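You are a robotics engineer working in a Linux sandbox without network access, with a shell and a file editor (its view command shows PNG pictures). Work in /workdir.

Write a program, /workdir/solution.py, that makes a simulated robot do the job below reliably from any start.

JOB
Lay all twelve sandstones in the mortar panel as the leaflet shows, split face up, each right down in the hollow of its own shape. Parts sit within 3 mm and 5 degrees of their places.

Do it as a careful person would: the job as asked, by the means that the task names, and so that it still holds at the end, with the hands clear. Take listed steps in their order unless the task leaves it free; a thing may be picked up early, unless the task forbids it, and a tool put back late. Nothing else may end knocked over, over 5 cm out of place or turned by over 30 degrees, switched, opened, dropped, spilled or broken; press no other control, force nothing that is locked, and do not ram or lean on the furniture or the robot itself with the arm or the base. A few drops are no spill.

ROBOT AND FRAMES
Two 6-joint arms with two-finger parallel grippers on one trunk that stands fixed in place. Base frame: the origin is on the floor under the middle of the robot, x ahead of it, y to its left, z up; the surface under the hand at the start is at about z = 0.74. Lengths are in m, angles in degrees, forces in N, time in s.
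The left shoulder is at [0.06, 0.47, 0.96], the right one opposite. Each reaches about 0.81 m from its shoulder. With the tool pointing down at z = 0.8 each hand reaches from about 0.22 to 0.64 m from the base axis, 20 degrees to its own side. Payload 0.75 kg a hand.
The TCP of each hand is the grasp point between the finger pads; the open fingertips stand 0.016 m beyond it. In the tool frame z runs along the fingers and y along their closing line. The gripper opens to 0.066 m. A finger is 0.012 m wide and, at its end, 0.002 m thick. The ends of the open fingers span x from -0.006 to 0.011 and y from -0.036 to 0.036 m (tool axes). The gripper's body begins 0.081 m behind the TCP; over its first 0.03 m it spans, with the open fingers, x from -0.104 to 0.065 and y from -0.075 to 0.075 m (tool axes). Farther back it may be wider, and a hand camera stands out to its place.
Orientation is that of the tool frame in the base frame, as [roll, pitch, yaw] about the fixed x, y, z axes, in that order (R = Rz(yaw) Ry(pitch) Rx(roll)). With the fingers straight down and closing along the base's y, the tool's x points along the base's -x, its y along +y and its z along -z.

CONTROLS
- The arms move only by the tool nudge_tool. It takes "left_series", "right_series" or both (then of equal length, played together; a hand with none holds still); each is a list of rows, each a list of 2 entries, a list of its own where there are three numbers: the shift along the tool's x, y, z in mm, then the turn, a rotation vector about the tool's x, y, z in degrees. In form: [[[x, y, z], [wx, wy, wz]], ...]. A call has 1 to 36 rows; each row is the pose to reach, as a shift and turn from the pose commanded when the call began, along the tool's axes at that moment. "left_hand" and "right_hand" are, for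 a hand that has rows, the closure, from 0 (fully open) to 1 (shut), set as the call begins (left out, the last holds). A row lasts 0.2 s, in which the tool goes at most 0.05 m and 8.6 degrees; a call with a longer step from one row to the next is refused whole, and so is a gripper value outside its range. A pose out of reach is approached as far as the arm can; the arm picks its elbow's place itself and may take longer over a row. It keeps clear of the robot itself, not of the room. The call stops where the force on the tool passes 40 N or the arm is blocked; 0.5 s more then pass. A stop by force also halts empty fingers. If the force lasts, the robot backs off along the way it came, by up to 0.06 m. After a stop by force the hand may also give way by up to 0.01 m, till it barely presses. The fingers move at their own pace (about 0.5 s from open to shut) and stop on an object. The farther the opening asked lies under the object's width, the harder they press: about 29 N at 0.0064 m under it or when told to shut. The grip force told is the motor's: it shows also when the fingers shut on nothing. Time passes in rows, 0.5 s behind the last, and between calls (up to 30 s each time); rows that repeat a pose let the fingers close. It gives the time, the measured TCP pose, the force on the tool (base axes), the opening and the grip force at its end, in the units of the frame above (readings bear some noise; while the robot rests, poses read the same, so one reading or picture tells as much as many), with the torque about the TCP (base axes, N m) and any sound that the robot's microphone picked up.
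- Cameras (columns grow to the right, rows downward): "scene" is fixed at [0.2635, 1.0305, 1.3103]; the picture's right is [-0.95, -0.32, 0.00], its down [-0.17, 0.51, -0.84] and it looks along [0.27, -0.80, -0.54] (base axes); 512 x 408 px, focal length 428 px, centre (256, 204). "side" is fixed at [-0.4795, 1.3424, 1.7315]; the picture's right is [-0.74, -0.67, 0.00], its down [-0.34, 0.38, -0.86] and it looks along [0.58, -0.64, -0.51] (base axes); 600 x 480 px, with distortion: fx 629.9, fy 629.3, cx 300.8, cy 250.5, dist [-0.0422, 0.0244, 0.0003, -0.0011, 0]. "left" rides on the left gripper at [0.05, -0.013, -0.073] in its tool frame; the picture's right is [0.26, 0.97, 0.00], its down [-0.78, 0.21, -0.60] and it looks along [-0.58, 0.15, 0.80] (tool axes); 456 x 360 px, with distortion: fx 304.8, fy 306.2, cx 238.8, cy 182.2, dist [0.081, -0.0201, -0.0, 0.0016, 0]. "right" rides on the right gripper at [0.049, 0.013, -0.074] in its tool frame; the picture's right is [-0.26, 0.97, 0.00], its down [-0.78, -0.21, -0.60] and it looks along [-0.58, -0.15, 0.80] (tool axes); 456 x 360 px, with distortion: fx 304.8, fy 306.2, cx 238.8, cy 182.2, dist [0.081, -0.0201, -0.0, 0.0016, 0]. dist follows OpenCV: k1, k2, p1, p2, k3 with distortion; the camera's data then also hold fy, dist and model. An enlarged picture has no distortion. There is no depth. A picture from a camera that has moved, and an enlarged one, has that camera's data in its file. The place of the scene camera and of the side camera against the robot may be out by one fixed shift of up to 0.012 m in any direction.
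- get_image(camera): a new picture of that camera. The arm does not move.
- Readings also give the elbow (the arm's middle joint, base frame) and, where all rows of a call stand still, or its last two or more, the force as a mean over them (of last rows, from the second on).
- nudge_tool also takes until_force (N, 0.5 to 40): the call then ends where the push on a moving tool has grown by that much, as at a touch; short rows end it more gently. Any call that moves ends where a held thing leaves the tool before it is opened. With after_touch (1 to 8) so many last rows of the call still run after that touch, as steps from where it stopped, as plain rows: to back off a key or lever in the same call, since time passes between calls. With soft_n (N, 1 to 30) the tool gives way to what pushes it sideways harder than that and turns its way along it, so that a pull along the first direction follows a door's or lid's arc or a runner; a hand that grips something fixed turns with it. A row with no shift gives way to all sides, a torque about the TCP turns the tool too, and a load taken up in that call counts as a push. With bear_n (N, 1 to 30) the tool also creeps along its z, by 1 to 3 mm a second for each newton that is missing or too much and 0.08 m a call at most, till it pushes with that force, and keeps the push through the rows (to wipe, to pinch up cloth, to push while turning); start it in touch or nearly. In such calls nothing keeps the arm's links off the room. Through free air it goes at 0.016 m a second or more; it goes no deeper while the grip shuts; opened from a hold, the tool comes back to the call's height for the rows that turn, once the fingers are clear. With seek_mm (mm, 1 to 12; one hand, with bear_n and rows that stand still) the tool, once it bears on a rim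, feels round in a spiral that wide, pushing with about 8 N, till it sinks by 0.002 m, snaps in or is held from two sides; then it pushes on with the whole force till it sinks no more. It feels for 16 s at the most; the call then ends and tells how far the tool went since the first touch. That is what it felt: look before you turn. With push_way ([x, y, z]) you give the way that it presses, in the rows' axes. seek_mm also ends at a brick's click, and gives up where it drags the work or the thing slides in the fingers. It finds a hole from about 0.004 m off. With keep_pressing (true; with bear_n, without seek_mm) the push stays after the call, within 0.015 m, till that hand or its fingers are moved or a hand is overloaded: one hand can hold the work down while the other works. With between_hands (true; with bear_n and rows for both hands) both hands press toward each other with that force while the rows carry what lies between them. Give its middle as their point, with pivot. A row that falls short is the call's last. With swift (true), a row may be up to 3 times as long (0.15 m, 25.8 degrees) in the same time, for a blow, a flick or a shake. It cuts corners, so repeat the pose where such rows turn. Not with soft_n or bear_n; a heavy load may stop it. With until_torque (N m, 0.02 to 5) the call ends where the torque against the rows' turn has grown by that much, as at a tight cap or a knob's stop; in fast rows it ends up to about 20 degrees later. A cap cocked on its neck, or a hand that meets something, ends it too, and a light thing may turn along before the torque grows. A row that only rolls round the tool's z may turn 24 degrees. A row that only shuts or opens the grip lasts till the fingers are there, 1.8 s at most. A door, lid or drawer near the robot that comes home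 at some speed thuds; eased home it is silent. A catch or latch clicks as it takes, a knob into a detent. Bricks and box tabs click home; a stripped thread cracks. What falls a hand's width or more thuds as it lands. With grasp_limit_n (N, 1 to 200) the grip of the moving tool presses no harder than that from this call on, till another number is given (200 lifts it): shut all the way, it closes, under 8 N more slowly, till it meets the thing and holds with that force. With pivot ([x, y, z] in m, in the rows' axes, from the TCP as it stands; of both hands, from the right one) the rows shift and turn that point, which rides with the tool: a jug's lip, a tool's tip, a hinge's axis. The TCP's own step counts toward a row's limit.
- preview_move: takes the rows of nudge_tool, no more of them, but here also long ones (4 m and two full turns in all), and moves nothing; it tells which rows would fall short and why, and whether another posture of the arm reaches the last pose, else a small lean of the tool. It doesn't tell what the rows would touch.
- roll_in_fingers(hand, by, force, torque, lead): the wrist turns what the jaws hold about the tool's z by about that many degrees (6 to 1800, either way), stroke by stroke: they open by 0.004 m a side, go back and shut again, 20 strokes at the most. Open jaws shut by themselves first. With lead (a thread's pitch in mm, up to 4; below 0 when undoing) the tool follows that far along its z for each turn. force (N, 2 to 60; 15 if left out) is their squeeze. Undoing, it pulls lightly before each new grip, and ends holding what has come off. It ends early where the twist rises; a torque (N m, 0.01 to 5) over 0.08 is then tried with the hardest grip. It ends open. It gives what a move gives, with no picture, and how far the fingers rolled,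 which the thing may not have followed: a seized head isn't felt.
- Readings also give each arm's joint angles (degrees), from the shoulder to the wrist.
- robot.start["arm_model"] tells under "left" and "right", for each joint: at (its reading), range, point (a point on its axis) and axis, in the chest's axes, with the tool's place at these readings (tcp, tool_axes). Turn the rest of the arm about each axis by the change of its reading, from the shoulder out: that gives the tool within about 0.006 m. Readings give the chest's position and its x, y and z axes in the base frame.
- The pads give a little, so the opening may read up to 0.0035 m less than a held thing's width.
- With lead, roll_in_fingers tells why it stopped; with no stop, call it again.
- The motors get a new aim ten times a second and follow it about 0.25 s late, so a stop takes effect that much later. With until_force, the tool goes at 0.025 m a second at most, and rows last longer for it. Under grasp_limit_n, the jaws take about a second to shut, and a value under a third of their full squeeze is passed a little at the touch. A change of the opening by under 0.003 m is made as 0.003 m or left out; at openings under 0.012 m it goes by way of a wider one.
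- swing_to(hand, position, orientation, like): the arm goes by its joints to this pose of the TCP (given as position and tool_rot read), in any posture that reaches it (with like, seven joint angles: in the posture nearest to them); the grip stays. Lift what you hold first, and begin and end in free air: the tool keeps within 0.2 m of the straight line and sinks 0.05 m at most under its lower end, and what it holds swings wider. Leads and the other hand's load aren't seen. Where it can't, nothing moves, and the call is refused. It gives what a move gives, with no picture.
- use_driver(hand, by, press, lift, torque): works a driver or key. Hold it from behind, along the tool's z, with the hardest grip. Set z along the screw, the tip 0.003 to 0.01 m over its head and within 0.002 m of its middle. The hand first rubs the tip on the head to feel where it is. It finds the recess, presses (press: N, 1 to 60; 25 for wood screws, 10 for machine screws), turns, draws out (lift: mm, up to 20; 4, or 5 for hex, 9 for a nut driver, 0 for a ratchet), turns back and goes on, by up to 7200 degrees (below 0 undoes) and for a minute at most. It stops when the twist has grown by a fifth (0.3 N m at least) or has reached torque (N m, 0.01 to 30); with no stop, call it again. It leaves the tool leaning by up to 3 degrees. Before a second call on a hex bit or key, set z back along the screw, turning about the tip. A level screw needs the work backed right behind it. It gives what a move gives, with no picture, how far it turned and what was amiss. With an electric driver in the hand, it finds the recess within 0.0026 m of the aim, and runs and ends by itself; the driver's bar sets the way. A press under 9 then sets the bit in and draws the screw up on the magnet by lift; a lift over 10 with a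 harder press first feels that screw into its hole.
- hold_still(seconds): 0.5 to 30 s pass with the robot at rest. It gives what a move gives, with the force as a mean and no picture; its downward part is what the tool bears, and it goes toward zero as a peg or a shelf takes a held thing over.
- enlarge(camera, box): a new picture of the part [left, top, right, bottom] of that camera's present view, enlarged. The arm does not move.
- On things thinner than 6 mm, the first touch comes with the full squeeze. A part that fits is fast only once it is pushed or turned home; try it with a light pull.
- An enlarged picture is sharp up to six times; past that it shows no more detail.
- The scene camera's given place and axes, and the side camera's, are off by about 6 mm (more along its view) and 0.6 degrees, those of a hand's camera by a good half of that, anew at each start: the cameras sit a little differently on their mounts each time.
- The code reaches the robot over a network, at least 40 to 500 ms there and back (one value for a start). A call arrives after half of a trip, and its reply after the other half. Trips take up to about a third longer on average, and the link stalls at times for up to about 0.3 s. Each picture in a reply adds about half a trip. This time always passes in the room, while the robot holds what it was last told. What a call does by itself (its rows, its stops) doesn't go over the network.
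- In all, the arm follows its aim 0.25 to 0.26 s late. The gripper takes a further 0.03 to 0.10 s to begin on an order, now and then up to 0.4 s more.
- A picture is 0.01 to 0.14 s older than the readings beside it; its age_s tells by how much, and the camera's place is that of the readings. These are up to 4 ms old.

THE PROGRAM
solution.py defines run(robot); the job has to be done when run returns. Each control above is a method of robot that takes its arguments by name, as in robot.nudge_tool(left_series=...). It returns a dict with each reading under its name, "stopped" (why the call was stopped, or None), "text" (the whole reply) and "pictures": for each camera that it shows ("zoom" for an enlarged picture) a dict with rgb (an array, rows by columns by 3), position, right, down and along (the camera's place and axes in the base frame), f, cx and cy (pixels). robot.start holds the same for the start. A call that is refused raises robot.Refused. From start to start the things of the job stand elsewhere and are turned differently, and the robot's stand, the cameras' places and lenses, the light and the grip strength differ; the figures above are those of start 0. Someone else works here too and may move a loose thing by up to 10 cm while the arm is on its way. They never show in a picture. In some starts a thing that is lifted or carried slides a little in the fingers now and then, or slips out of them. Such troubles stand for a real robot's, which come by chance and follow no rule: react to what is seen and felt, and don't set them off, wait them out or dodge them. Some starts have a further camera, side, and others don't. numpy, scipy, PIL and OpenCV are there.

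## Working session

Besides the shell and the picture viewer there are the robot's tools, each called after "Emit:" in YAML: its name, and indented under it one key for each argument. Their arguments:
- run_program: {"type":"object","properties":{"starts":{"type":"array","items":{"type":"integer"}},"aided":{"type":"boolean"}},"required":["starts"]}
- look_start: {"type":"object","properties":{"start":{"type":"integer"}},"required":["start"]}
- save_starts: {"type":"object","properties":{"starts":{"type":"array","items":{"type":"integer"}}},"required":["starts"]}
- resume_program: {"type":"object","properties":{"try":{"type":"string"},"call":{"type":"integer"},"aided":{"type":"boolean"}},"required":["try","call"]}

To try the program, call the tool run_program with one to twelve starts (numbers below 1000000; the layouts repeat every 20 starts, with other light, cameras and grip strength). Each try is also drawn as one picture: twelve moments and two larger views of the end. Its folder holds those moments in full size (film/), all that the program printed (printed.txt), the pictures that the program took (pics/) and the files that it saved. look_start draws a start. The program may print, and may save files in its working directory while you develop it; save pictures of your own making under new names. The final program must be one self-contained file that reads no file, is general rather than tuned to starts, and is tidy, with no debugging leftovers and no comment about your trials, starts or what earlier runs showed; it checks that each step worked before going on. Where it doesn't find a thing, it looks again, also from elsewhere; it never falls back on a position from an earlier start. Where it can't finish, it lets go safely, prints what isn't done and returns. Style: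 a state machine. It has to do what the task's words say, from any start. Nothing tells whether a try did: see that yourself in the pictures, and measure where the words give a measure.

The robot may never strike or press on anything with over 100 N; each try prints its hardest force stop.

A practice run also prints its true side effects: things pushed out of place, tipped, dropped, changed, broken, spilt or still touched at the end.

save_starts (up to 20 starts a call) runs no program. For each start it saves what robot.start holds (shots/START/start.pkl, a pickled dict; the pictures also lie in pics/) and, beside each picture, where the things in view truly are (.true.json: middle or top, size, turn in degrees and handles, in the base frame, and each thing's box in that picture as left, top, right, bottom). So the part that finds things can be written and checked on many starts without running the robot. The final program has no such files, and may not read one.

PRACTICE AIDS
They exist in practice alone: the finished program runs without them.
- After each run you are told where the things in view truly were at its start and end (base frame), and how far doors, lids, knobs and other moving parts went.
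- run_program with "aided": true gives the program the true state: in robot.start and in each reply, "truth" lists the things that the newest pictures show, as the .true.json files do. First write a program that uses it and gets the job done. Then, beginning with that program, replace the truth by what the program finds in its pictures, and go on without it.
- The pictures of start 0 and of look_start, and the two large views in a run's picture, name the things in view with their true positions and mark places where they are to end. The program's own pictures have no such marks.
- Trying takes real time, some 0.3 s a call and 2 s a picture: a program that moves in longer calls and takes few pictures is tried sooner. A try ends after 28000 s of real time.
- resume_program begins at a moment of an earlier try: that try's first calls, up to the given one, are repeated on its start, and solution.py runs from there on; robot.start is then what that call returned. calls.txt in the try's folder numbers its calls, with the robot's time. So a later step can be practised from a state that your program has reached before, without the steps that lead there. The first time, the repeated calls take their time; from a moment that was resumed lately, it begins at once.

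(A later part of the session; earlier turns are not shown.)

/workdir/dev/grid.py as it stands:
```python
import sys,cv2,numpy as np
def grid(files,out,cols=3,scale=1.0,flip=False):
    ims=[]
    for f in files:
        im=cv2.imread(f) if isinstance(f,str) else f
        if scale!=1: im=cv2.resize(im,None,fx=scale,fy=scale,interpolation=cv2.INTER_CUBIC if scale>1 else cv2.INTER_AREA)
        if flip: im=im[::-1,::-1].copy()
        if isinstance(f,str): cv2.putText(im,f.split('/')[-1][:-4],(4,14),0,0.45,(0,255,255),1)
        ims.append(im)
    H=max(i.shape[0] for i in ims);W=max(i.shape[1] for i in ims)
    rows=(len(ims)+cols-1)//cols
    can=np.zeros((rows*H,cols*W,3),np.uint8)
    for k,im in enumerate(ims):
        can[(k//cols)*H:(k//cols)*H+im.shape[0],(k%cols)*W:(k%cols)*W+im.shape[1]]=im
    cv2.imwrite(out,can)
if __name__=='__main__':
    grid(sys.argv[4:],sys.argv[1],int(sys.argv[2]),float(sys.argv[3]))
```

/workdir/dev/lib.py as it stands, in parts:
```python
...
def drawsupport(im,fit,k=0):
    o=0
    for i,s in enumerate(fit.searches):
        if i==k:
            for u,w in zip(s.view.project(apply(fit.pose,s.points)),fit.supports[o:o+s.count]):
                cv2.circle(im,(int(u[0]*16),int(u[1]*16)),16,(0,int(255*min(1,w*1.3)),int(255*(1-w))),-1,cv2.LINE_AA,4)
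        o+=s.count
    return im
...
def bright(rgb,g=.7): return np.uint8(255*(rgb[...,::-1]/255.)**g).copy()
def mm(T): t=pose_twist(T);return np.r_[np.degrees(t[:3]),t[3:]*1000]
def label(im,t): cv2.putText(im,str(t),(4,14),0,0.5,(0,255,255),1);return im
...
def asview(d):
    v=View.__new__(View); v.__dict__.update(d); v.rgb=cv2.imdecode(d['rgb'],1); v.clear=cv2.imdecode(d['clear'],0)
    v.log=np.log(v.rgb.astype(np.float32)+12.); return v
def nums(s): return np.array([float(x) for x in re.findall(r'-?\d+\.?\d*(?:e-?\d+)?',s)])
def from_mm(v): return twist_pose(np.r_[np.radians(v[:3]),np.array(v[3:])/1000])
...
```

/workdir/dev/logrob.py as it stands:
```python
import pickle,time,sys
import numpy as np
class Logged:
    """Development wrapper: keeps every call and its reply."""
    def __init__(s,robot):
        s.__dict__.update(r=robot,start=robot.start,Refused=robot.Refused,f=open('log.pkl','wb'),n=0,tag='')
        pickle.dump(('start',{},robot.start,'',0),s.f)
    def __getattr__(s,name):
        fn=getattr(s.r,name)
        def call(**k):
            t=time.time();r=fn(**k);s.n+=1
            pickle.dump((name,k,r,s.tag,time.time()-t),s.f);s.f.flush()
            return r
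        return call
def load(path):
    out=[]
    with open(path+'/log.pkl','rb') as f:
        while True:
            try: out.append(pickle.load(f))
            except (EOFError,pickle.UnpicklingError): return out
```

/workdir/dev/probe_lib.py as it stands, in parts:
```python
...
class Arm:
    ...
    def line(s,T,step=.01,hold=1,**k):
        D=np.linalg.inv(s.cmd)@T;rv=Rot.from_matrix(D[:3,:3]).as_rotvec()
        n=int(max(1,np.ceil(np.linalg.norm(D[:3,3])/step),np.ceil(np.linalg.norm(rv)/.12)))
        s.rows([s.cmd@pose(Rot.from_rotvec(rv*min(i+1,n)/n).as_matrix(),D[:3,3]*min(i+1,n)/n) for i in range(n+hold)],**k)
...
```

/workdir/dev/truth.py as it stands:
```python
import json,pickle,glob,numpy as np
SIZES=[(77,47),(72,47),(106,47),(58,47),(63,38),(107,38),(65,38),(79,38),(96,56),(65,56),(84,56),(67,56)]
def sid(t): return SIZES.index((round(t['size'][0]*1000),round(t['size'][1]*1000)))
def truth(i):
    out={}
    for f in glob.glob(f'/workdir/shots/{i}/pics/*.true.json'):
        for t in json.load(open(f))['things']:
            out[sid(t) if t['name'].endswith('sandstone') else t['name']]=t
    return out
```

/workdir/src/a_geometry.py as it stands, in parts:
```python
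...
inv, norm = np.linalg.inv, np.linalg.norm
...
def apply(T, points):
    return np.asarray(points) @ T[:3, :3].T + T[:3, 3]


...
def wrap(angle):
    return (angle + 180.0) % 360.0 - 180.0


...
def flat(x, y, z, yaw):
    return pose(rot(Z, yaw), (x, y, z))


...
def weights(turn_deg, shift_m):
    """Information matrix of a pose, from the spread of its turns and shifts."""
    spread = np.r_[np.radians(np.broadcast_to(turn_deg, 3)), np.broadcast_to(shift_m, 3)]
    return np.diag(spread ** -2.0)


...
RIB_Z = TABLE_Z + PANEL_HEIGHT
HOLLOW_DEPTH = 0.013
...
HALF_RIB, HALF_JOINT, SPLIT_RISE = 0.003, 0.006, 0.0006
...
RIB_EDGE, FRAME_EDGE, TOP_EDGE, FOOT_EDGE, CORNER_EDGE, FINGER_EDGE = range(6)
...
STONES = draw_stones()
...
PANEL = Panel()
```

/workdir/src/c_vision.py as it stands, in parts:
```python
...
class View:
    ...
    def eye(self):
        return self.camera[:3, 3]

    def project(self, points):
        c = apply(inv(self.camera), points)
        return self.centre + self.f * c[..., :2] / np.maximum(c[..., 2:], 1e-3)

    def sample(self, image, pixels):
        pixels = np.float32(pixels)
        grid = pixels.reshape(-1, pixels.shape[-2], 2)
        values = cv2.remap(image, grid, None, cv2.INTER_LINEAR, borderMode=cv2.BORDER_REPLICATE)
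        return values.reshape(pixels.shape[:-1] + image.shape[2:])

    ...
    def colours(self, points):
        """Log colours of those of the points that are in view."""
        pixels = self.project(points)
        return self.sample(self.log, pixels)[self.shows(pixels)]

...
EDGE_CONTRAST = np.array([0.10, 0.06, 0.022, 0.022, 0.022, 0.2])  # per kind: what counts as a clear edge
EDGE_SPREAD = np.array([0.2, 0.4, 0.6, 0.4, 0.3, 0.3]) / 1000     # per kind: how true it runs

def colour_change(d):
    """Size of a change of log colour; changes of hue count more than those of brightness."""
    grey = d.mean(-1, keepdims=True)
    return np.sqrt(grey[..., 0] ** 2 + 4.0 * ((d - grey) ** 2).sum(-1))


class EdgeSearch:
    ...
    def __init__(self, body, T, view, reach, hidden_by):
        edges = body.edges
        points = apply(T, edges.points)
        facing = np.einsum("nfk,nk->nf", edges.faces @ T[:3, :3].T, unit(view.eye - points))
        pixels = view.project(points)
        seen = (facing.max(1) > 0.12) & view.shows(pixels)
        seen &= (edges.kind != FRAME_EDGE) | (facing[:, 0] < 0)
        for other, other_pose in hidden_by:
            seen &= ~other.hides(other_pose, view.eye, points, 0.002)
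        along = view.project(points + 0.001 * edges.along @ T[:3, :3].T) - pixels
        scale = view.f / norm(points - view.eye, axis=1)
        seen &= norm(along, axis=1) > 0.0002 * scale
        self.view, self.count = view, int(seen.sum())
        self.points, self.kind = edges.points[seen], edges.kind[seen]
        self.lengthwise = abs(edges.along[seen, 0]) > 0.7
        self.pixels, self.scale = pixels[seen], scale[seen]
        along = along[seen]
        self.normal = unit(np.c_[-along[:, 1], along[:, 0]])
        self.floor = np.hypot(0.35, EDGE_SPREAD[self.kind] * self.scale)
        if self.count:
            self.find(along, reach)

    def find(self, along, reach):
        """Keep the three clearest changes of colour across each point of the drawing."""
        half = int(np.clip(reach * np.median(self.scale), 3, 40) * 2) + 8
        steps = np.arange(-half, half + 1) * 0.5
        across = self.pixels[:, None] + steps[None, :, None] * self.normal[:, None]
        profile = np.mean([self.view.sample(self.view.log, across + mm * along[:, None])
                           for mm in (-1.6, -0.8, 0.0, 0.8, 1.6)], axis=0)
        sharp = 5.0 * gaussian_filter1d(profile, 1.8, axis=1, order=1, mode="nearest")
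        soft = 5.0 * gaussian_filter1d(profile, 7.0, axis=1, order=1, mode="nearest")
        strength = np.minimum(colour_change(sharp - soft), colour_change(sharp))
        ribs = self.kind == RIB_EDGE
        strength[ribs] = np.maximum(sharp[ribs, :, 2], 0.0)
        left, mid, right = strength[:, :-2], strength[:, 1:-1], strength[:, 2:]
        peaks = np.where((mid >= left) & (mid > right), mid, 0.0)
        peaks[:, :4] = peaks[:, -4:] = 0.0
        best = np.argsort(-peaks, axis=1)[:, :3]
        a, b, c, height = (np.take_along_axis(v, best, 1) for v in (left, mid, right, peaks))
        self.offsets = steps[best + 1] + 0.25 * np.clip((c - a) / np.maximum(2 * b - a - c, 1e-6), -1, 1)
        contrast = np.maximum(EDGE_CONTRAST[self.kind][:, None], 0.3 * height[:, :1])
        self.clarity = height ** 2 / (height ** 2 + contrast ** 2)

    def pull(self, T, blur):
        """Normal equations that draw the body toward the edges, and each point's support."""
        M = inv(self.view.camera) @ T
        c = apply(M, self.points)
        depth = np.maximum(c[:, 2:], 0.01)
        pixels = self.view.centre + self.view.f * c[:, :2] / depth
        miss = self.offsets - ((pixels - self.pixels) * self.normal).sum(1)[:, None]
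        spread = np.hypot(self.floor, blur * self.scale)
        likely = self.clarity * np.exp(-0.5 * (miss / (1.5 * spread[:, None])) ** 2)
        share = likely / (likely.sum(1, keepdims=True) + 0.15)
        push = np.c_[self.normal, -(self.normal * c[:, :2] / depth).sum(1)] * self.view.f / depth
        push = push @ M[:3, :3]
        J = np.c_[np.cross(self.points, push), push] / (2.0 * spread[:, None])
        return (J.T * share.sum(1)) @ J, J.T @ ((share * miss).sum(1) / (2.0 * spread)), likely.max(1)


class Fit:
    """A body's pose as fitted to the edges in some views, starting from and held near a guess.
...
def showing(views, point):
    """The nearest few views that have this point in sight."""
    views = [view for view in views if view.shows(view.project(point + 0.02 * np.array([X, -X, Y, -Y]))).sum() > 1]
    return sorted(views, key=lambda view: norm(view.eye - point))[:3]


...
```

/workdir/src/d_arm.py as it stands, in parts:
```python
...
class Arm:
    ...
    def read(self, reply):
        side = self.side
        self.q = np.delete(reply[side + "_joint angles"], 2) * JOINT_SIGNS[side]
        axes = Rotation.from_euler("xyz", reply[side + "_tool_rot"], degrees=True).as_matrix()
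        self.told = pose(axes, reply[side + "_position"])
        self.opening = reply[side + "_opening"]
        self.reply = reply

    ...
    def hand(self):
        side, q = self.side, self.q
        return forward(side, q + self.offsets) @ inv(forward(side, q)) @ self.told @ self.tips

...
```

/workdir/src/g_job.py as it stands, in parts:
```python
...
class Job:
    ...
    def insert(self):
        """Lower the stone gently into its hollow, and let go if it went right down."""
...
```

View /workdir/view/sh.jpg

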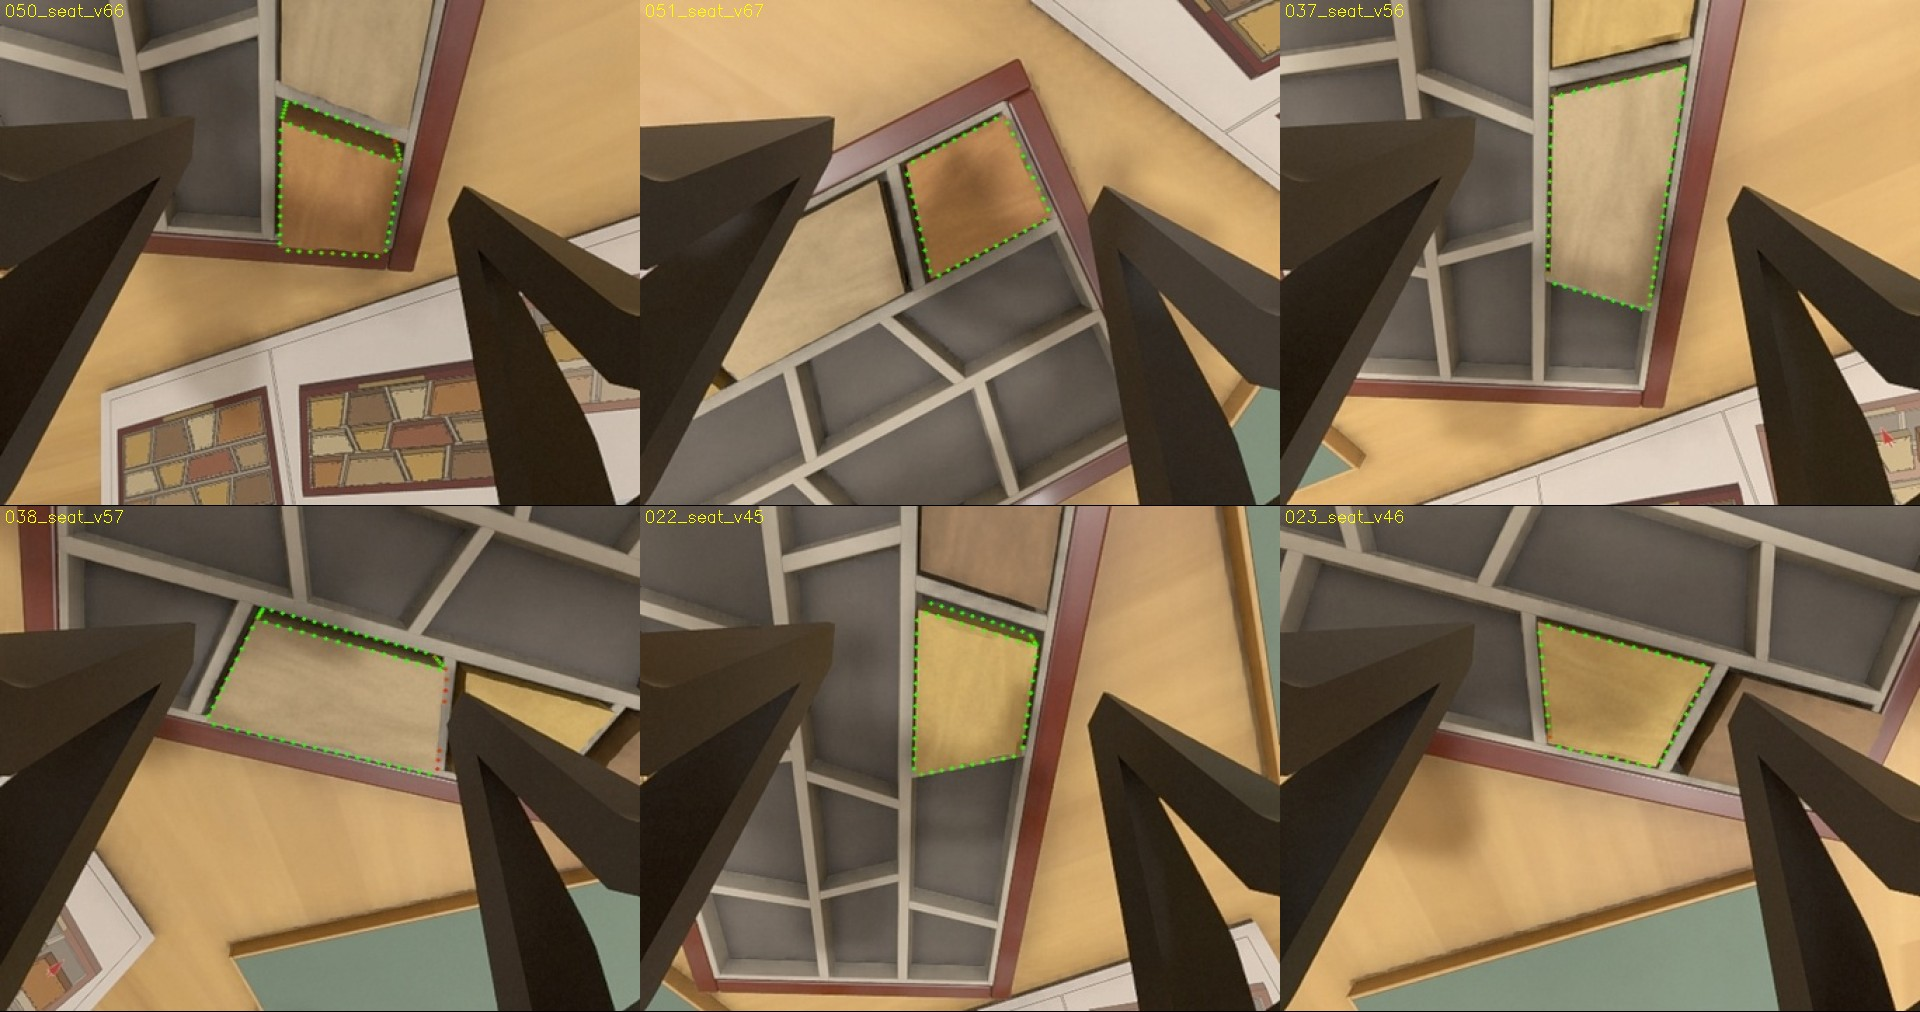

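```bash
cd /workdir; cp -r src /tmp/src_v1; python - <<'E'
import re
p='src/c_vision.py'; s=open(p).read()
s=s.replace('''        self.floor = np.hypot(0.35, EDGE_SPREAD[self.kind] * self.scale)
        if self.count:
            self.find(along, reach)
''','''        self.floor = np.hypot(0.35, EDGE_SPREAD[self.kind] * self.scale)
        self.tint = None
        if self.count and isinstance(body, Stone):
            samples = view.colours(apply(T, body.face))
            self.tint = np.median(samples, axis=0) if len(samples) >= 3 else None
            second = (facing[seen, 1] > facing[seen, 0]) | (self.kind == TOP_EDGE)
            inward = -np.where(second[:, None], edges.faces[seen, 0], edges.faces[seen, 1]) @ T[:3, :3].T
            inward = view.project(points[seen] + 0.001 * inward) - self.pixels
            self.normal *= np.where((inward * self.normal).sum(1) < 0, -1, 1)[:, None]
        if self.count:
            self.find(along, reach)
''')
s=s.replace('''        peaks[:, :4] = peaks[:, -4:] = 0.0
        best = np.argsort(-peaks, axis=1)[:, :3]
        a, b, c, height = (np.take_along_axis(v, best, 1) for v in (left, mid, right, peaks))
''','''        peaks[:, :4] = peaks[:, -4:] = 0.0
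        own = np.ones_like(peaks) if self.tint is None else self.own_colour(profile)[:, 1:-1]
        best = np.argsort(-peaks * own, axis=1)[:, :3]
        a, b, c, height, own = (np.take_along_axis(v, best, 1) for v in (left, mid, right, peaks, own))
''')
s=s.replace('''        contrast = np.maximum(EDGE_CONTRAST[self.kind][:, None], 0.3 * height[:, :1])
        self.clarity = height ** 2 / (height ** 2 + contrast ** 2)
''','''        contrast = np.maximum(EDGE_CONTRAST[self.kind][:, None], 0.3 * (height * own)[:, :1])
        self.clarity = own * height ** 2 / (height ** 2 + contrast ** 2)

    def own_colour(self, profile):
        """For each step across an edge: how much the colour just inside is the stone's."""
        inside = gaussian_filter1d(profile, PAR['sm'], axis=1, mode="nearest") - self.tint
        inside = inside[:, np.minimum(np.arange(profile.shape[1]) + PAR['in'], profile.shape[1] - 1)]
        shade = inside.mean(-1)
        hue = norm(-np.diff(inside) + PAR['k'] * shade[..., None], axis=-1)
        top = (self.kind == TOP_EDGE)[:, None]
        error = np.hypot(hue / np.where(top, PAR['ht'], PAR['hs']), shade / np.where(shade > 0, PAR['bu'], np.where(top, PAR['bt'], 9.0)))
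        return 1.0 / (1.0 + error ** 4)
''')
s=s.replace("def colour_change(d):","PAR = dict(sm=2.0, k=0.08, ht=0.06, hs=0.1, bu=0.5, bt=0.7); PAR['in'] = 6\ndef colour_change(d):")
open(p,'w').write(s)
E
cat > dev/t_fit.py <<'E'
import sys; sys.path.insert(0,'/workdir/dev')
import lib; from lib import *
holds,seats=pickle.load(open('/workdir/view/cases.pkl','rb'))
def prep():
    cache={}
    for c in seats:
        key=(c['run'],c['t'])
        if key not in cache:
            vs=[asview(d) for d in c['views']]; st=[(STONES[j],c['panel']@STONES[j].seat) for j in c['laid']+[c['k']]]
            for v in vs:
                f=Fit(PANEL,[v],c['panel'],weights((.3,.3,.7),(.003,.003,.001)),(.006,.004,.002),st)
                v.camera=c['panel']@inv(f.pose)@v.camera
            cache[key]=vs
        c['v']=cache[key]
        if c.get('all'): c['v']=showing(c['v'],apply(c['panel']@STONES[c['k']].seat,.025*Z))
    for h in holds: h['v']=[(n,asview(d)) for n,d in h['views']]
def seatfit(c,pre=np.eye(4)):
    s=STONES[c['k']]; seat=c['panel']@s.seat
    hid=[(STONES[j],c['panel']@STONES[j].seat) for j in c['laid']]+[(PANEL,c['panel'])]
    f=Fit(s,c['v'],seat@pre,weights(4.,.004),(.006,.004,.002),hid); return f,mm(inv(seat)@f.pose)
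def ev_seat(show=0):
    R=[]
    for c in seats:
        f,e=seatfit(c); s=STONES[c['k']]; top=apply(from_mm(e),s.top)-s.top; R.append(np.r_[e,top[:,2].max()*1000,f.support,f.weakest])
        if show and (R[-1][6]>show): print(c['run'],c['k'],c['t'],c.get('all'),R[-1])
    R=np.array(R); return 'seat mean %s sd %s maxtop q90 %.1f max %.1f'%(R.mean(0),R.std(0),np.quantile(R[:,6],.9),R[:,6].max())
def ev_hold(show=0):
    R=[];R0=[]
    for h in holds:
        if h['inpanel']: continue
        s=STONES[h['k']]; H=h['prior']
        for i,(n,v) in enumerate(h['v']):
            f=Fit(s,[v],v.hand@H,weights((3.,6.,3.),(.006,.002,.003)),(.008,.005,.003,.002)); e=mm(inv(v.hand@H)@f.pose)
            if i==0: R0.append(np.r_[e,f.support]); H=inv(v.hand)@f.pose
            else:
                R.append(np.r_[e,norm(apply(from_mm(e),s.corners)-s.corners,axis=1).max()*1000,f.support,f.weakest])
                if show and R[-1][6]>show: print(h['run'],h['k'],h['t'],n,v.n,R[-1])
    R=np.array(R);R0=np.array(R0); return 'hold0 mean %s sd %s\nhold mean %s sd %s q90 %.1f max %.1f'%(R0.mean(0),R0.std(0),R.mean(0),R.std(0),np.quantile(R[:,6],.9),R[:,6].max())
if __name__=='__main__':
    prep(); base=dict(PAR)
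    for ch in [dict(ht=9,hs=9,bu=9,bt=9),{},dict(ht=.04),dict(ht=.09),dict(hs=.06),dict(bt=.4),dict(bt=1.5),dict(bu=.25),{'in':4},{'in':9},dict(k=0)]:
        PAR.update(base); PAR.update(ch); print(ch); print(ev_seat()); print(ev_hold())
E
time python dev/t_fit.py
```

```text
{'ht': 9, 'hs': 9, 'bu': 9, 'bt': 9}
seat mean [-0.24 -0.79  0.03  0.43 -0.15  0.56  2.1   0.77  0.73] sd [1.93 2.04 0.56 1.26 0.95 2.26 2.58 0.05 0.07] maxtop q90 4.6 max 10.2
hold0 mean [-0.36 -1.1   0.01  0.29 -0.1   0.23  0.83] sd [0.55 1.49 0.48 1.06 0.26 0.94 0.05]
hold mean [ 0.06 -0.68 -0.17 -0.59 -0.09  0.87  2.86  0.82  0.79] sd [0.54 2.38 0.59 1.28 0.45 1.44 2.7  0.05 0.06] q90 6.4 max 11.1
{}
seat mean [-0.25 -0.42  0.05  0.39 -0.06 -1.39 -0.54  0.74  0.7 ] sd [1.03 1.3  0.46 1.07 0.78 0.97 1.22 0.05 0.06] maxtop q90 0.6 max 7.4
hold0 mean [-0.33 -0.01 -0.08  0.38  0.   -0.63  0.52] sd [0.68 1.81 0.4  1.28 0.3  1.01 0.13]
hold mean [-0.06 -0.05  0.01 -0.05 -0.09  0.22  1.88  0.61  0.56] sd [0.7  1.81 0.45 0.98 0.33 0.79 1.32 0.14 0.16] q90 3.9 max 7.2
{'ht': 0.04}
seat mean [-0.34 -0.15 -0.01  0.29 -0.11 -1.81 -0.93  0.67  0.63] sd [1.14 1.26 0.52 1.08 0.85 1.02 1.19 0.08 0.09] maxtop q90 0.1 max 6.9
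hold0 mean [-0.33  0.08 -0.11  0.48 -0.06 -1.11  0.45] sd [0.69 2.47 0.55 2.02 0.47 1.51 0.14]
hold mean [ 0.01 -0.15 -0.03  0.11 -0.04  0.32  2.29  0.53  0.48] sd [0.64 2.47 0.44 1.52 0.51 1.23 2.1  0.16 0.16] q90 4.7 max 14.8
{'ht': 0.09}
seat mean [-0.23 -0.58  0.07  0.46 -0.04 -1.04 -0.06  0.78  0.74] sd [1.09 1.43 0.48 1.1  0.79 0.99 1.26 0.03 0.04] maxtop q90 1.1 max 7.8
hold0 mean [-0.26 -0.08 -0.11  0.32 -0.01 -0.49  0.58] sd [0.68 1.67 0.37 1.23 0.29 0.87 0.12]
hold mean [-0.05 -0.07  0.05 -0.05 -0.07  0.25  1.74  0.65  0.61] sd [0.68 1.72 0.34 0.96 0.26 0.74 1.32 0.14 0.16] q90 3.6 max 6.5
{'hs': 0.06}
seat mean [-0.23 -0.42  0.05  0.39 -0.05 -1.39 -0.55  0.74  0.69] sd [1.03 1.3  0.47 1.07 0.79 0.97 1.24 0.05 0.06] maxtop q90 0.7 max 7.4
hold0 mean [-0.31  0.   -0.1   0.43 -0.05 -0.76  0.5 ] sd [0.79 1.72 0.42 1.21 0.34 1.02 0.14]
hold mean [-0.09 -0.08  0.   -0.2  -0.05  0.28  1.84  0.58  0.53] sd [0.67 1.66 0.42 0.98 0.35 0.85 1.27 0.14 0.16] q90 3.0 max 7.0
{'bt': 0.4}
seat mean [-0.24 -0.33  0.03  0.35 -0.07 -1.44 -0.66  0.72  0.68] sd [0.96 1.15 0.47 1.03 0.78 0.89 1.08 0.05 0.06] maxtop q90 0.3 max 6.2
hold0 mean [-0.31 -0.13 -0.1   0.44 -0.05 -0.72  0.45] sd [0.72 2.3  0.44 1.28 0.32 0.96 0.11]
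hold mean [-0.04  0.02  0.05 -0.04 -0.02  0.11  2.02  0.53  0.48] sd [0.56 1.91 0.54 1.13 0.37 0.91 1.56 0.13 0.13] q90 3.9 max 10.0
{'bt': 1.5}
seat mean [-0.22 -0.44  0.05  0.39 -0.04 -1.35 -0.5   0.75  0.71] sd [1.06 1.3  0.47 1.08 0.77 0.99 1.24 0.05 0.06] maxtop q90 0.5 max 7.8
hold0 mean [-0.34 -0.06 -0.06  0.31 -0.02 -0.63  0.57] sd [0.69 1.85 0.42 1.36 0.29 1.05 0.16]
hold mean [ 0.01  0.04 -0.   -0.01 -0.05  0.22  1.89  0.66  0.62] sd [0.57 1.83 0.4  0.99 0.27 0.81 1.37 0.15 0.17] q90 4.2 max 7.0
{'bu': 0.25}
seat mean [-0.12 -0.49  0.06  0.42 -0.01 -1.42 -0.5   0.7   0.66] sd [1.14 1.33 0.48 1.08 0.8  1.02 1.22 0.07 0.08] maxtop q90 0.7 max 7.4
hold0 mean [-0.28 -0.04 -0.07  0.36  0.01 -0.68  0.45] sd [0.63 2.45 0.53 1.62 0.34 1.14 0.14]
hold mean [ 0.02 -0.04 -0.05  0.14 -0.09  0.22  2.54  0.54  0.49] sd [0.69 2.82 0.62 1.54 0.37 1.07 2.44 0.16 0.19] q90 6.5 max 11.6
{'in': 4}
seat mean [-0.41  0.09  0.03  0.18 -0.15 -2.53 -1.43  0.65  0.61] sd [1.95 1.21 0.55 1.06 1.1  1.36 1.31 0.08 0.09] maxtop q90 -0.4 max 6.2
hold0 mean [-0.29  0.08 -0.04  0.48 -0.   -1.12  0.51] sd [0.76 2.06 0.5  1.35 0.39 1.15 0.12]
hold mean [-0.03 -0.24 -0.07  0.05 -0.07  0.24  2.12  0.6   0.55] sd [0.79 1.73 0.45 1.05 0.4  1.09 1.37 0.13 0.15] q90 4.0 max 7.4
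{'in': 9}
seat mean [-0.19 -0.72  0.06  0.53 -0.04 -0.7   0.44  0.76  0.72] sd [1.25 1.59 0.44 1.16 0.82 1.05 1.36 0.04 0.05] maxtop q90 1.7 max 8.3
hold0 mean [-0.27 -0.18 -0.08  0.24 -0.03 -0.26  0.54] sd [0.62 1.64 0.39 1.3  0.3  0.98 0.13]
hold mean [-0.08 -0.03  0.01  0.07 -0.11  0.15  1.92  0.61  0.57] sd [0.69 1.69 0.37 1.39 0.41 1.03 1.69 0.15 0.16] q90 3.8 max 10.2
{'k': 0}
seat mean [-0.18 -0.63  0.06  0.48 -0.04 -1.28 -0.31  0.71  0.67] sd [1.12 1.36 0.5  1.08 0.8  1.03 1.22 0.06 0.07] maxtop q90 1.0 max 7.3
hold0 mean [-0.29 -0.08 -0.08  0.4  -0.04 -0.66  0.48] sd [0.62 2.21 0.47 1.36 0.3  0.95 0.13]
hold mean [-0.02 -0.13 -0.09  0.2  -0.1   0.19  2.16  0.55  0.5 ] sd [0.65 1.93 0.68 1.2  0.37 0.99 1.74 0.15 0.15] q90 4.5 max 9.3
real	0m31.900s
user	0m31.503s
sys	0m0.548s
```

```bash
cd /workdir; cat > /tmp/t2.py <<'E'
import sys; sys.path.insert(0,'/workdir/dev')
from t_fit import *
prep(); PAR.update(ht=.08,bt=.7); PAR['in']=7
print(ev_seat(1.5)); print(ev_hold(3.5))
ims=[]
for h in holds[::5][:12]:
    n,v=h['v'][-1]; s=STONES[h['k']]; f=Fit(s,[v],v.hand@h['prior'],weights((3.,6.,3.),(.006,.002,.003)),(.008,.005,.003,.002))
    im=drawsupport(bright(v.rgb),f); ims.append(label(cv2.resize(im,None,fx=.72,fy=.72,interpolation=cv2.INTER_AREA),'%d %.2f %s'%(h['k'],f.support,mm(inv(v.hand@h['prior'])@f.pose).round(1))))
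print(ims[0].shape)
grid(ims,'/workdir/view/a.jpg',4)
E
python /tmp/t2.py
```

```text
010_start0 4 983 None [ 1.53 -6.15  1.69  4.75 -0.7   4.8   7.86  0.79  0.72]
010_start0 9 1992 None [ 1.08 -2.52 -0.99  1.28 -0.52  0.22  1.65  0.82  0.79]
010_start0 1 2288 1 [-1.05 -3.54  0.42  2.54 -1.01 -0.92  1.71  0.79  0.74]
010_start0 2 2288 1 [ 0.68  0.55  0.75 -0.38  0.13  1.75  2.52  0.84  0.82]
010_start0 9 2288 1 [-2.91 -2.48  0.54  0.41  0.02  0.16  2.78  0.75  0.67]
010_start0 1 2668 1 [-1.13 -3.47  0.72  2.45 -1.04 -0.99  1.62  0.75  0.74]
010_start0 2 2668 1 [ 0.44  0.31  0.81 -0.3   0.06  1.79  2.24  0.84  0.83]
010_start0 9 2668 1 [-2.67 -2.74  0.67  0.48  0.17  0.21  2.87  0.73  0.66]
010_start2 9 1877 1 [-0.88 -3.97 -0.42  2.19 -1.08 -0.99  1.53  0.7   0.66]
010_start2 4 2260 1 [ 0.78  3.89  0.07 -0.86  1.41 -0.57  1.57  0.78  0.74]
seat mean [-0.21 -0.64  0.06  0.5  -0.03 -0.91  0.11  0.78  0.74] sd [1.14 1.51 0.45 1.13 0.79 1.01 1.3  0.03 0.04] maxtop q90 1.5 max 7.9
010_start0 0 164 set_down 34 [-3.57  2.87  0.4  -0.72 -0.99  2.55  5.98  0.43  0.3 ]
010_start0 4 546 set_down 72 [ 0.22  3.81  0.19 -2.38  0.57  2.24  4.86  0.4   0.28]
010_start0 9 1891 align 223 [-0.44 -3.3   1.33  0.03 -0.18  1.5   3.7   0.79  0.7 ]
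010_start0 10 2071 set_down 246 [-0.45 -1.36 -0.23  3.59 -0.5   1.38  4.32  0.15  0.15]
010_start0 11 2229 align 259 [ 0.31 -5.86  0.06  1.69 -0.01 -2.2   6.3   0.64  0.58]
010_start2 3 567 set_down 77 [-0.03 -4.41  1.11 -1.24  0.8   1.03  4.99  0.26  0.23]
010_start2 3 618 align 80 [-0.24  1.97 -0.09  3.12 -0.13 -0.43  4.31  0.55  0.52]
010_start2 3 618 align 83 [-0.39  2.63 -0.66  2.52  0.03 -0.11  4.26  0.45  0.38]
010_start2 9 1384 align 155 [ 0.65 -6.17  0.09  0.74 -0.1  -0.14  4.49  0.8   0.79]
010_start2 9 1384 set_down 156 [-0.18 -5.46 -0.57  0.73 -0.39 -0.62  4.19  0.45  0.4 ]
hold0 mean [-0.26 -0.14 -0.07  0.32 -0.02 -0.43  0.57] sd [0.63 1.7  0.39 1.21 0.29 0.87 0.12]
hold mean [-0.06  0.    0.02 -0.11 -0.05  0.25  1.73  0.64  0.59] sd [0.65 1.75 0.37 0.9  0.27 0.73 1.32 0.14 0.16] q90 4.2 max 6.3
(259, 328, 3)
```

View /workdir/view/a.jpg

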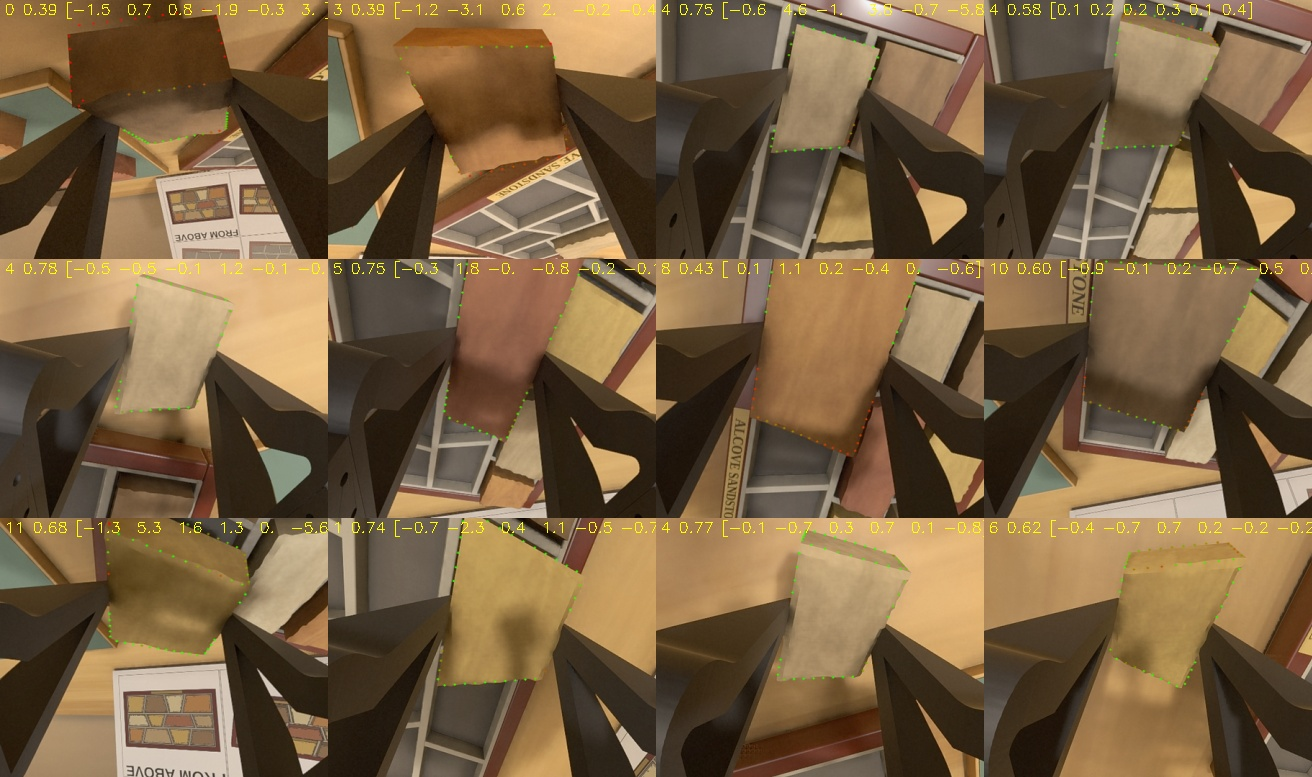

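```bash
cd /workdir; python - <<'E'
p='src/c_vision.py'; s=open(p).read()
a=s.index('        inside = gaussian_filter1d(profile, PAR'); b=s.index('    def pull(self')
s=s[:a]+'''        smooth = gaussian_filter1d(profile, PAR['sm'], axis=1, mode="nearest")
        inside = smooth[:, np.minimum(np.arange(profile.shape[1]) + PAR['in'], profile.shape[1] - 1)]
        top = (self.kind == TOP_EDGE)[:, None]
        errors = []
        for ref in (self.tint, self.local[:, None])[PAR['a']:PAR['b']]:
            d = inside - ref
            shade = d.mean(-1)
            hue = norm(-np.diff(d) + PAR['k'] * shade[..., None], axis=-1)
            errors.append(np.hypot(hue / (np.where(top, PAR['ht'], PAR['hs']) + PAR['w'] * abs(shade)), shade / np.where(top, np.where(shade > 0, PAR['bu'], PAR['bt']), 9.0)))
        return 1.0 / (1.0 + np.min(errors, axis=0) ** 4)

'''+s[b:]
s=s.replace('''            inward = view.project(points[seen] + 0.001 * inward) - self.pixels
''','''            self.local = np.mean([view.sample(view.log, view.project(points[seen] + (reach + d) * inward)) for d in PAR['d']], axis=0)
            inward = view.project(points[seen] + 0.001 * inward) - self.pixels
''')
s=s.replace("PAR = dict(sm=2.0, k=0.08, ht=0.06, hs=0.1, bu=0.5, bt=0.7); PAR['in'] = 6","PAR = dict(sm=2.0, k=0.08, ht=0.07, hs=0.1, bu=0.5, bt=0.6, a=0, b=2, w=0.0, d=(0.001, 0.002, 0.003)); PAR['in'] = 7")
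open(p,'w').write(s)
E
cat > /tmp/t3.py <<'E'
import sys; sys.path.insert(0,'/workdir/dev')
from t_fit import *
prep(); base=dict(PAR); seats[:]=[c for c in seats if c['t']!=983]
for ch in [{},dict(a=1),dict(b=1),dict(b=1,w=.06,bu=1,bt=1.),dict(b=1,w=.12,bu=2,bt=2.),dict(a=1,bt=.3,bu=.3),dict(a=1,ht=.045),dict(a=1,hs=.06),dict(a=1,d=(.003,.004,.005)),dict(ht=.05,bt=.4,bu=.4)]:
    PAR.update(base); PAR.update(ch); print(ch); print(ev_seat()); print(ev_hold())
E
python /tmp/t3.py
```

```text
{}
seat mean [-0.27 -0.62  0.03  0.47 -0.04 -0.96  0.06  0.82  0.78] sd [1.12 1.42 0.41 1.06 0.79 0.81 1.03 0.03 0.04] maxtop q90 1.4 max 3.0
hold0 mean [-0.28 -0.35  0.05  0.49 -0.05 -0.4   0.81] sd [0.6  1.15 0.36 0.93 0.27 0.9  0.05]
hold mean [-0.03 -0.03 -0.06 -0.2  -0.03  0.21  1.2   0.82  0.79] sd [0.49 1.26 0.29 0.5  0.19 0.5  0.91 0.04 0.06] q90 2.2 max 4.8
{'a': 1}
seat mean [-0.3  -0.6   0.02  0.47 -0.05 -1.   -0.01  0.81  0.77] sd [1.1  1.4  0.42 1.06 0.78 0.8  1.02 0.03 0.05] maxtop q90 1.3 max 2.9
hold0 mean [-0.27 -0.29  0.07  0.46 -0.03 -0.4   0.8 ] sd [0.58 1.16 0.38 0.95 0.25 0.92 0.05]
hold mean [-0.02 -0.11 -0.06 -0.13 -0.04  0.16  1.14  0.82  0.79] sd [0.5  1.12 0.3  0.51 0.19 0.49 0.81 0.05 0.06] q90 1.9 max 5.1
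{'b': 1}
seat mean [-0.24 -0.53  0.05  0.43 -0.03 -1.05 -0.1   0.77  0.73] sd [1.07 1.34 0.44 1.02 0.78 0.8  0.98 0.03 0.04] maxtop q90 1.1 max 2.8
hold0 mean [-0.29 -0.11 -0.08  0.33 -0.03 -0.53  0.54] sd [0.6  1.91 0.38 1.26 0.28 0.93 0.12]
hold mean [-0.03 -0.09  0.01 -0.01 -0.06  0.28  1.79  0.6   0.56] sd [0.55 1.72 0.39 0.93 0.28 0.76 1.21 0.15 0.16] q90 3.5 max 7.0
{'b': 1, 'w': 0.06, 'bu': 1, 'bt': 1.0}
seat mean [-0.23 -0.61  0.04  0.46 -0.03 -0.94  0.08  0.8   0.76] sd [1.14 1.39 0.42 1.04 0.78 0.83 1.04 0.03 0.04] maxtop q90 1.5 max 2.9
hold0 mean [-0.33 -0.   -0.04  0.24 -0.06 -0.43  0.67] sd [0.67 1.52 0.4  1.37 0.29 1.13 0.12]
hold mean [ 0.05 -0.19  0.02 -0.04  0.02  0.35  1.82  0.73  0.7 ] sd [0.49 1.86 0.32 1.08 0.29 0.96 1.58 0.11 0.13] q90 3.4 max 8.9
{'b': 1, 'w': 0.12, 'bu': 2, 'bt': 2.0}
seat mean [-0.21 -0.67  0.04  0.48 -0.03 -0.84  0.23  0.81  0.77] sd [1.17 1.44 0.42 1.04 0.78 0.89 1.11 0.03 0.04] maxtop q90 1.8 max 3.1
hold0 mean [-0.22 -0.39  0.01  0.48 -0.02 -0.37  0.73] sd [0.69 1.07 0.42 1.21 0.28 1.06 0.12]
hold mean [-0.04  0.23  0.03 -0.42 -0.01  0.41  1.61  0.78  0.75] sd [0.52 1.17 0.35 0.88 0.27 0.86 1.12 0.1  0.12] q90 2.5 max 6.7
{'a': 1, 'bt': 0.3, 'bu': 0.3}
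seat mean [-0.27 -0.55  0.02  0.46 -0.04 -1.03 -0.09  0.81  0.76] sd [1.06 1.31 0.43 1.05 0.8  0.77 0.96 0.03 0.05] maxtop q90 1.1 max 2.8
hold0 mean [-0.31  0.03  0.05  0.47 -0.04 -0.46  0.77] sd [0.58 1.93 0.41 0.96 0.27 0.97 0.06]
hold mean [ 0.01 -0.32 -0.02 -0.05  0.01  0.05  1.62  0.79  0.74] sd [0.58 1.9  0.61 0.64 0.32 0.64 1.46 0.05 0.08] q90 3.0 max 9.1
{'a': 1, 'ht': 0.045}
seat mean [-0.34 -0.4   0.01  0.39 -0.06 -1.26 -0.41  0.81  0.76] sd [1.02 1.18 0.39 1.   0.79 0.7  0.83 0.03 0.05] maxtop q90 0.7 max 2.1
hold0 mean [-0.29 -0.12  0.06  0.61 -0.02 -0.57  0.77] sd [0.59 1.88 0.47 1.13 0.29 0.99 0.06]
hold mean [-0.04 -0.33 -0.1  -0.15 -0.04  0.16  1.56  0.79  0.76] sd [0.54 1.78 0.43 0.98 0.26 0.65 1.52 0.06 0.07] q90 4.0 max 8.3
{'a': 1, 'hs': 0.06}
seat mean [-0.28 -0.6   0.03  0.46 -0.04 -0.99  0.01  0.81  0.75] sd [1.12 1.4  0.42 1.06 0.78 0.8  1.03 0.03 0.05] maxtop q90 1.4 max 2.9
hold0 mean [-0.27 -0.27  0.07  0.47 -0.04 -0.4   0.8 ] sd [0.58 1.16 0.38 0.97 0.26 0.91 0.06]
hold mean [-0.02 -0.15 -0.08 -0.13 -0.03  0.18  1.2   0.81  0.78] sd [0.49 1.16 0.36 0.57 0.22 0.5  0.86 0.06 0.07] q90 2.2 max 4.8
{'a': 1, 'd': (0.003, 0.004, 0.005)}
seat mean [-0.3  -0.57  0.03  0.45 -0.05 -1.02 -0.05  0.81  0.76] sd [1.09 1.36 0.42 1.05 0.78 0.81 1.02 0.03 0.05] maxtop q90 1.4 max 2.7
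hold0 mean [-0.25 -0.27  0.03  0.51 -0.04 -0.45  0.78] sd [0.59 1.48 0.38 0.96 0.27 0.91 0.06]
hold mean [-0.04 -0.07 -0.07 -0.14 -0.02  0.19  1.29  0.8   0.77] sd [0.49 1.59 0.41 0.53 0.26 0.55 1.22 0.05 0.06] q90 1.9 max 7.4
{'ht': 0.05, 'bt': 0.4, 'bu': 0.4}
seat mean [-0.31 -0.48  0.03  0.42 -0.06 -1.15 -0.26  0.82  0.78] sd [1.03 1.24 0.41 1.01 0.79 0.73 0.88 0.03 0.05] maxtop q90 0.8 max 2.2
hold0 mean [-0.3  -0.05  0.06  0.65 -0.04 -0.51  0.77] sd [0.59 1.9  0.43 1.34 0.28 0.96 0.06]
hold mean [-0.03 -0.3  -0.06 -0.25 -0.03  0.15  1.55  0.79  0.76] sd [0.54 1.78 0.36 1.06 0.22 0.61 1.57 0.05 0.07] q90 3.2 max 10.4
```

```bash
cd /workdir; cat dev/section.py | head -30; cat > dev/judge.py <<'E'
import sys; sys.path.insert(0,'/workdir/dev')
from lib import *
# judge.py: lines "px py pyaw | x y z yaw; ..." -> error against the nearest seat
def judge(line):
    p,rest=line.split('|'); p=nums(p); P=flat(p[0],p[1],RIB_Z,p[2]); out=[]
    for it in rest.split(';'):
        n=nums(it); q=apply(inv(P),n[:3])
        mids=[s.seat[:2,3]+(s.outline.min(0)+s.outline.max(0))/2 for s in STONES]; k=int(np.argmin([norm(q[:2]-m) for m in mids]))
        out.append((k,*((q[:2]-mids[k])*1000),(q[2]+HOLLOW_DEPTH-(STONES[k].height-SPLIT_RISE)/2)*1000,wrap(n[3]-p[2])))
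    print(np.array(sorted(out)).T.round(1))
for l in sys.stdin:
    if '|' in l: judge(l)
E
python dev/judge.py <<'E'
0.483 0.192 -30 | 0.362, 0.2, 0.765 -31; 0.43, 0.161, 0.765 -30; 0.495, 0.122, 0.766 -31; 0.561, 0.084, 0.765 -30;0.379, 0.257, 0.765 -30;0.45, 0.217, 0.766 -30;0.526, 0.173, 0.765 -31;0.585, 0.137, 0.765 -30;0.411, 0.303, 0.766 -31;0.478, 0.262, 0.765 -30;0.552, 0.22, 0.765 -30;0.623, 0.178, 0.766 -31
0.5 0.18 -90 | 0.446, 0.287, 0.765 -90;0.445, 0.211, 0.765 -90;0.446, 0.134, 0.766 -90;0.446, 0.056, 0.765 -90;0.506, 0.304, 0.765 -90;0.506, 0.218, 0.766 -90;0.505, 0.133, 0.765 -90;0.503, 0.063, 0.765 -90;0.56, 0.296, 0.766 -90;0.56, 0.22, 0.765 -90;0.558, 0.135, 0.765 -90;0.558, 0.052, 0.766 -90
E
```

```text
exec(open('/workdir/dev/fitpanel0.py').read().split("for g in groups:\n    M=coarse")[0])
import pickle
groups=pickle.load(open('/workdir/view/groups.pkl','rb'))
# profile across the far long frame (y=+85.5..102.5) and near one, as seen from each view: list edge rays as (slope, y at z=0)
for sgn in (1,-1):
  for gi,g in enumerate(groups):
    cam=np.linalg.inv(g['M'])[:3,3]*1000
    for pi,p in enumerate(g['pics']):
        if pi==0 and len(g['pics'])>1: continue
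        ys=np.arange(60,135,.1);xs=np.r_[np.arange(-140,-110,2.),np.arange(15,70,2.),np.arange(120,150,2.)] if sgn>0 else np.r_[np.arange(-140,-85,2.),np.arange(105,150,2.)]
        P=np.stack(np.broadcast_arrays(xs[:,None],sgn*ys[None],0*ys[None]),-1).reshape(-1,3)/1000
        u=proj(p,g['M'],P);im=p['rgb'].astype(np.float32)
        v=np.stack([map_coordinates(im[...,c],[u[:,1],u[:,0]],order=1,cval=np.nan) for c in range(3)],-1).reshape(len(xs),len(ys),3)
        ok=np.isfinite(v[:,100:500]).all((1,2))&(np.nanmax(v[:,240:290,0],1)>70)
        if ok.sum()<6: continue
        pr=np.nanmedian(np.log(v[ok]+10),0);d=np.linalg.norm(pr[6:]-pr[:-6],axis=1);d=np.nan_to_num(d);y=ys[3:-3]
        from scipy.signal import find_peaks
        pk=find_peaks(d,height=.12,prominence=.06,distance=8)[0]
        print(sgn,gi,pi,'slope %.2f'%((88-sgn*cam[1])/cam[2]),y[pk].round(1),d[pk].round(1))
[[ 0.   1.   2.   3.   4.   5.   6.   7.   8.   9.  10.  11. ]
 [-0.3  1.6 -0.1  1.2  2.1 -1.6  0.2 -1.  -0.7 -1.   0.3 -1. ]
 [ 1.1 -0.9 -0.3 -1.1 -0.2  0.7  0.5 -1.1  0.9  1.2 -0.1 -0. ]
 [ 0.  -0.  -0.5  0.  -0.5  0.  -0.  -0.5 -0.  -0.5  0.  -0. ]
 [-1.   0.   0.  -1.   0.   0.  -1.   0.  -1.   0.  -1.   0. ]]
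[[ 0.   1.   2.   3.   4.   5.   6.   7.   8.   9.  10.  11. ]
 [ 1.5  1.  -0.9  1.   0.6  1.4  0.4  0.2  1.  -1.6  0.9  1.4]
 [ 1.   1.  -1.  -1.   1.5  1.5  0.5 -1.5  0.5 -0.5  0.5  0.5]
 [ 0.  -0.  -0.5  0.  -0.5  0.  -0.  -0.5 -0.  -0.5  0.  -0. ]
 [ 0.   0.   0.   0.   0.   0.   0.   0.   0.   0.   0.   0. ]]
```

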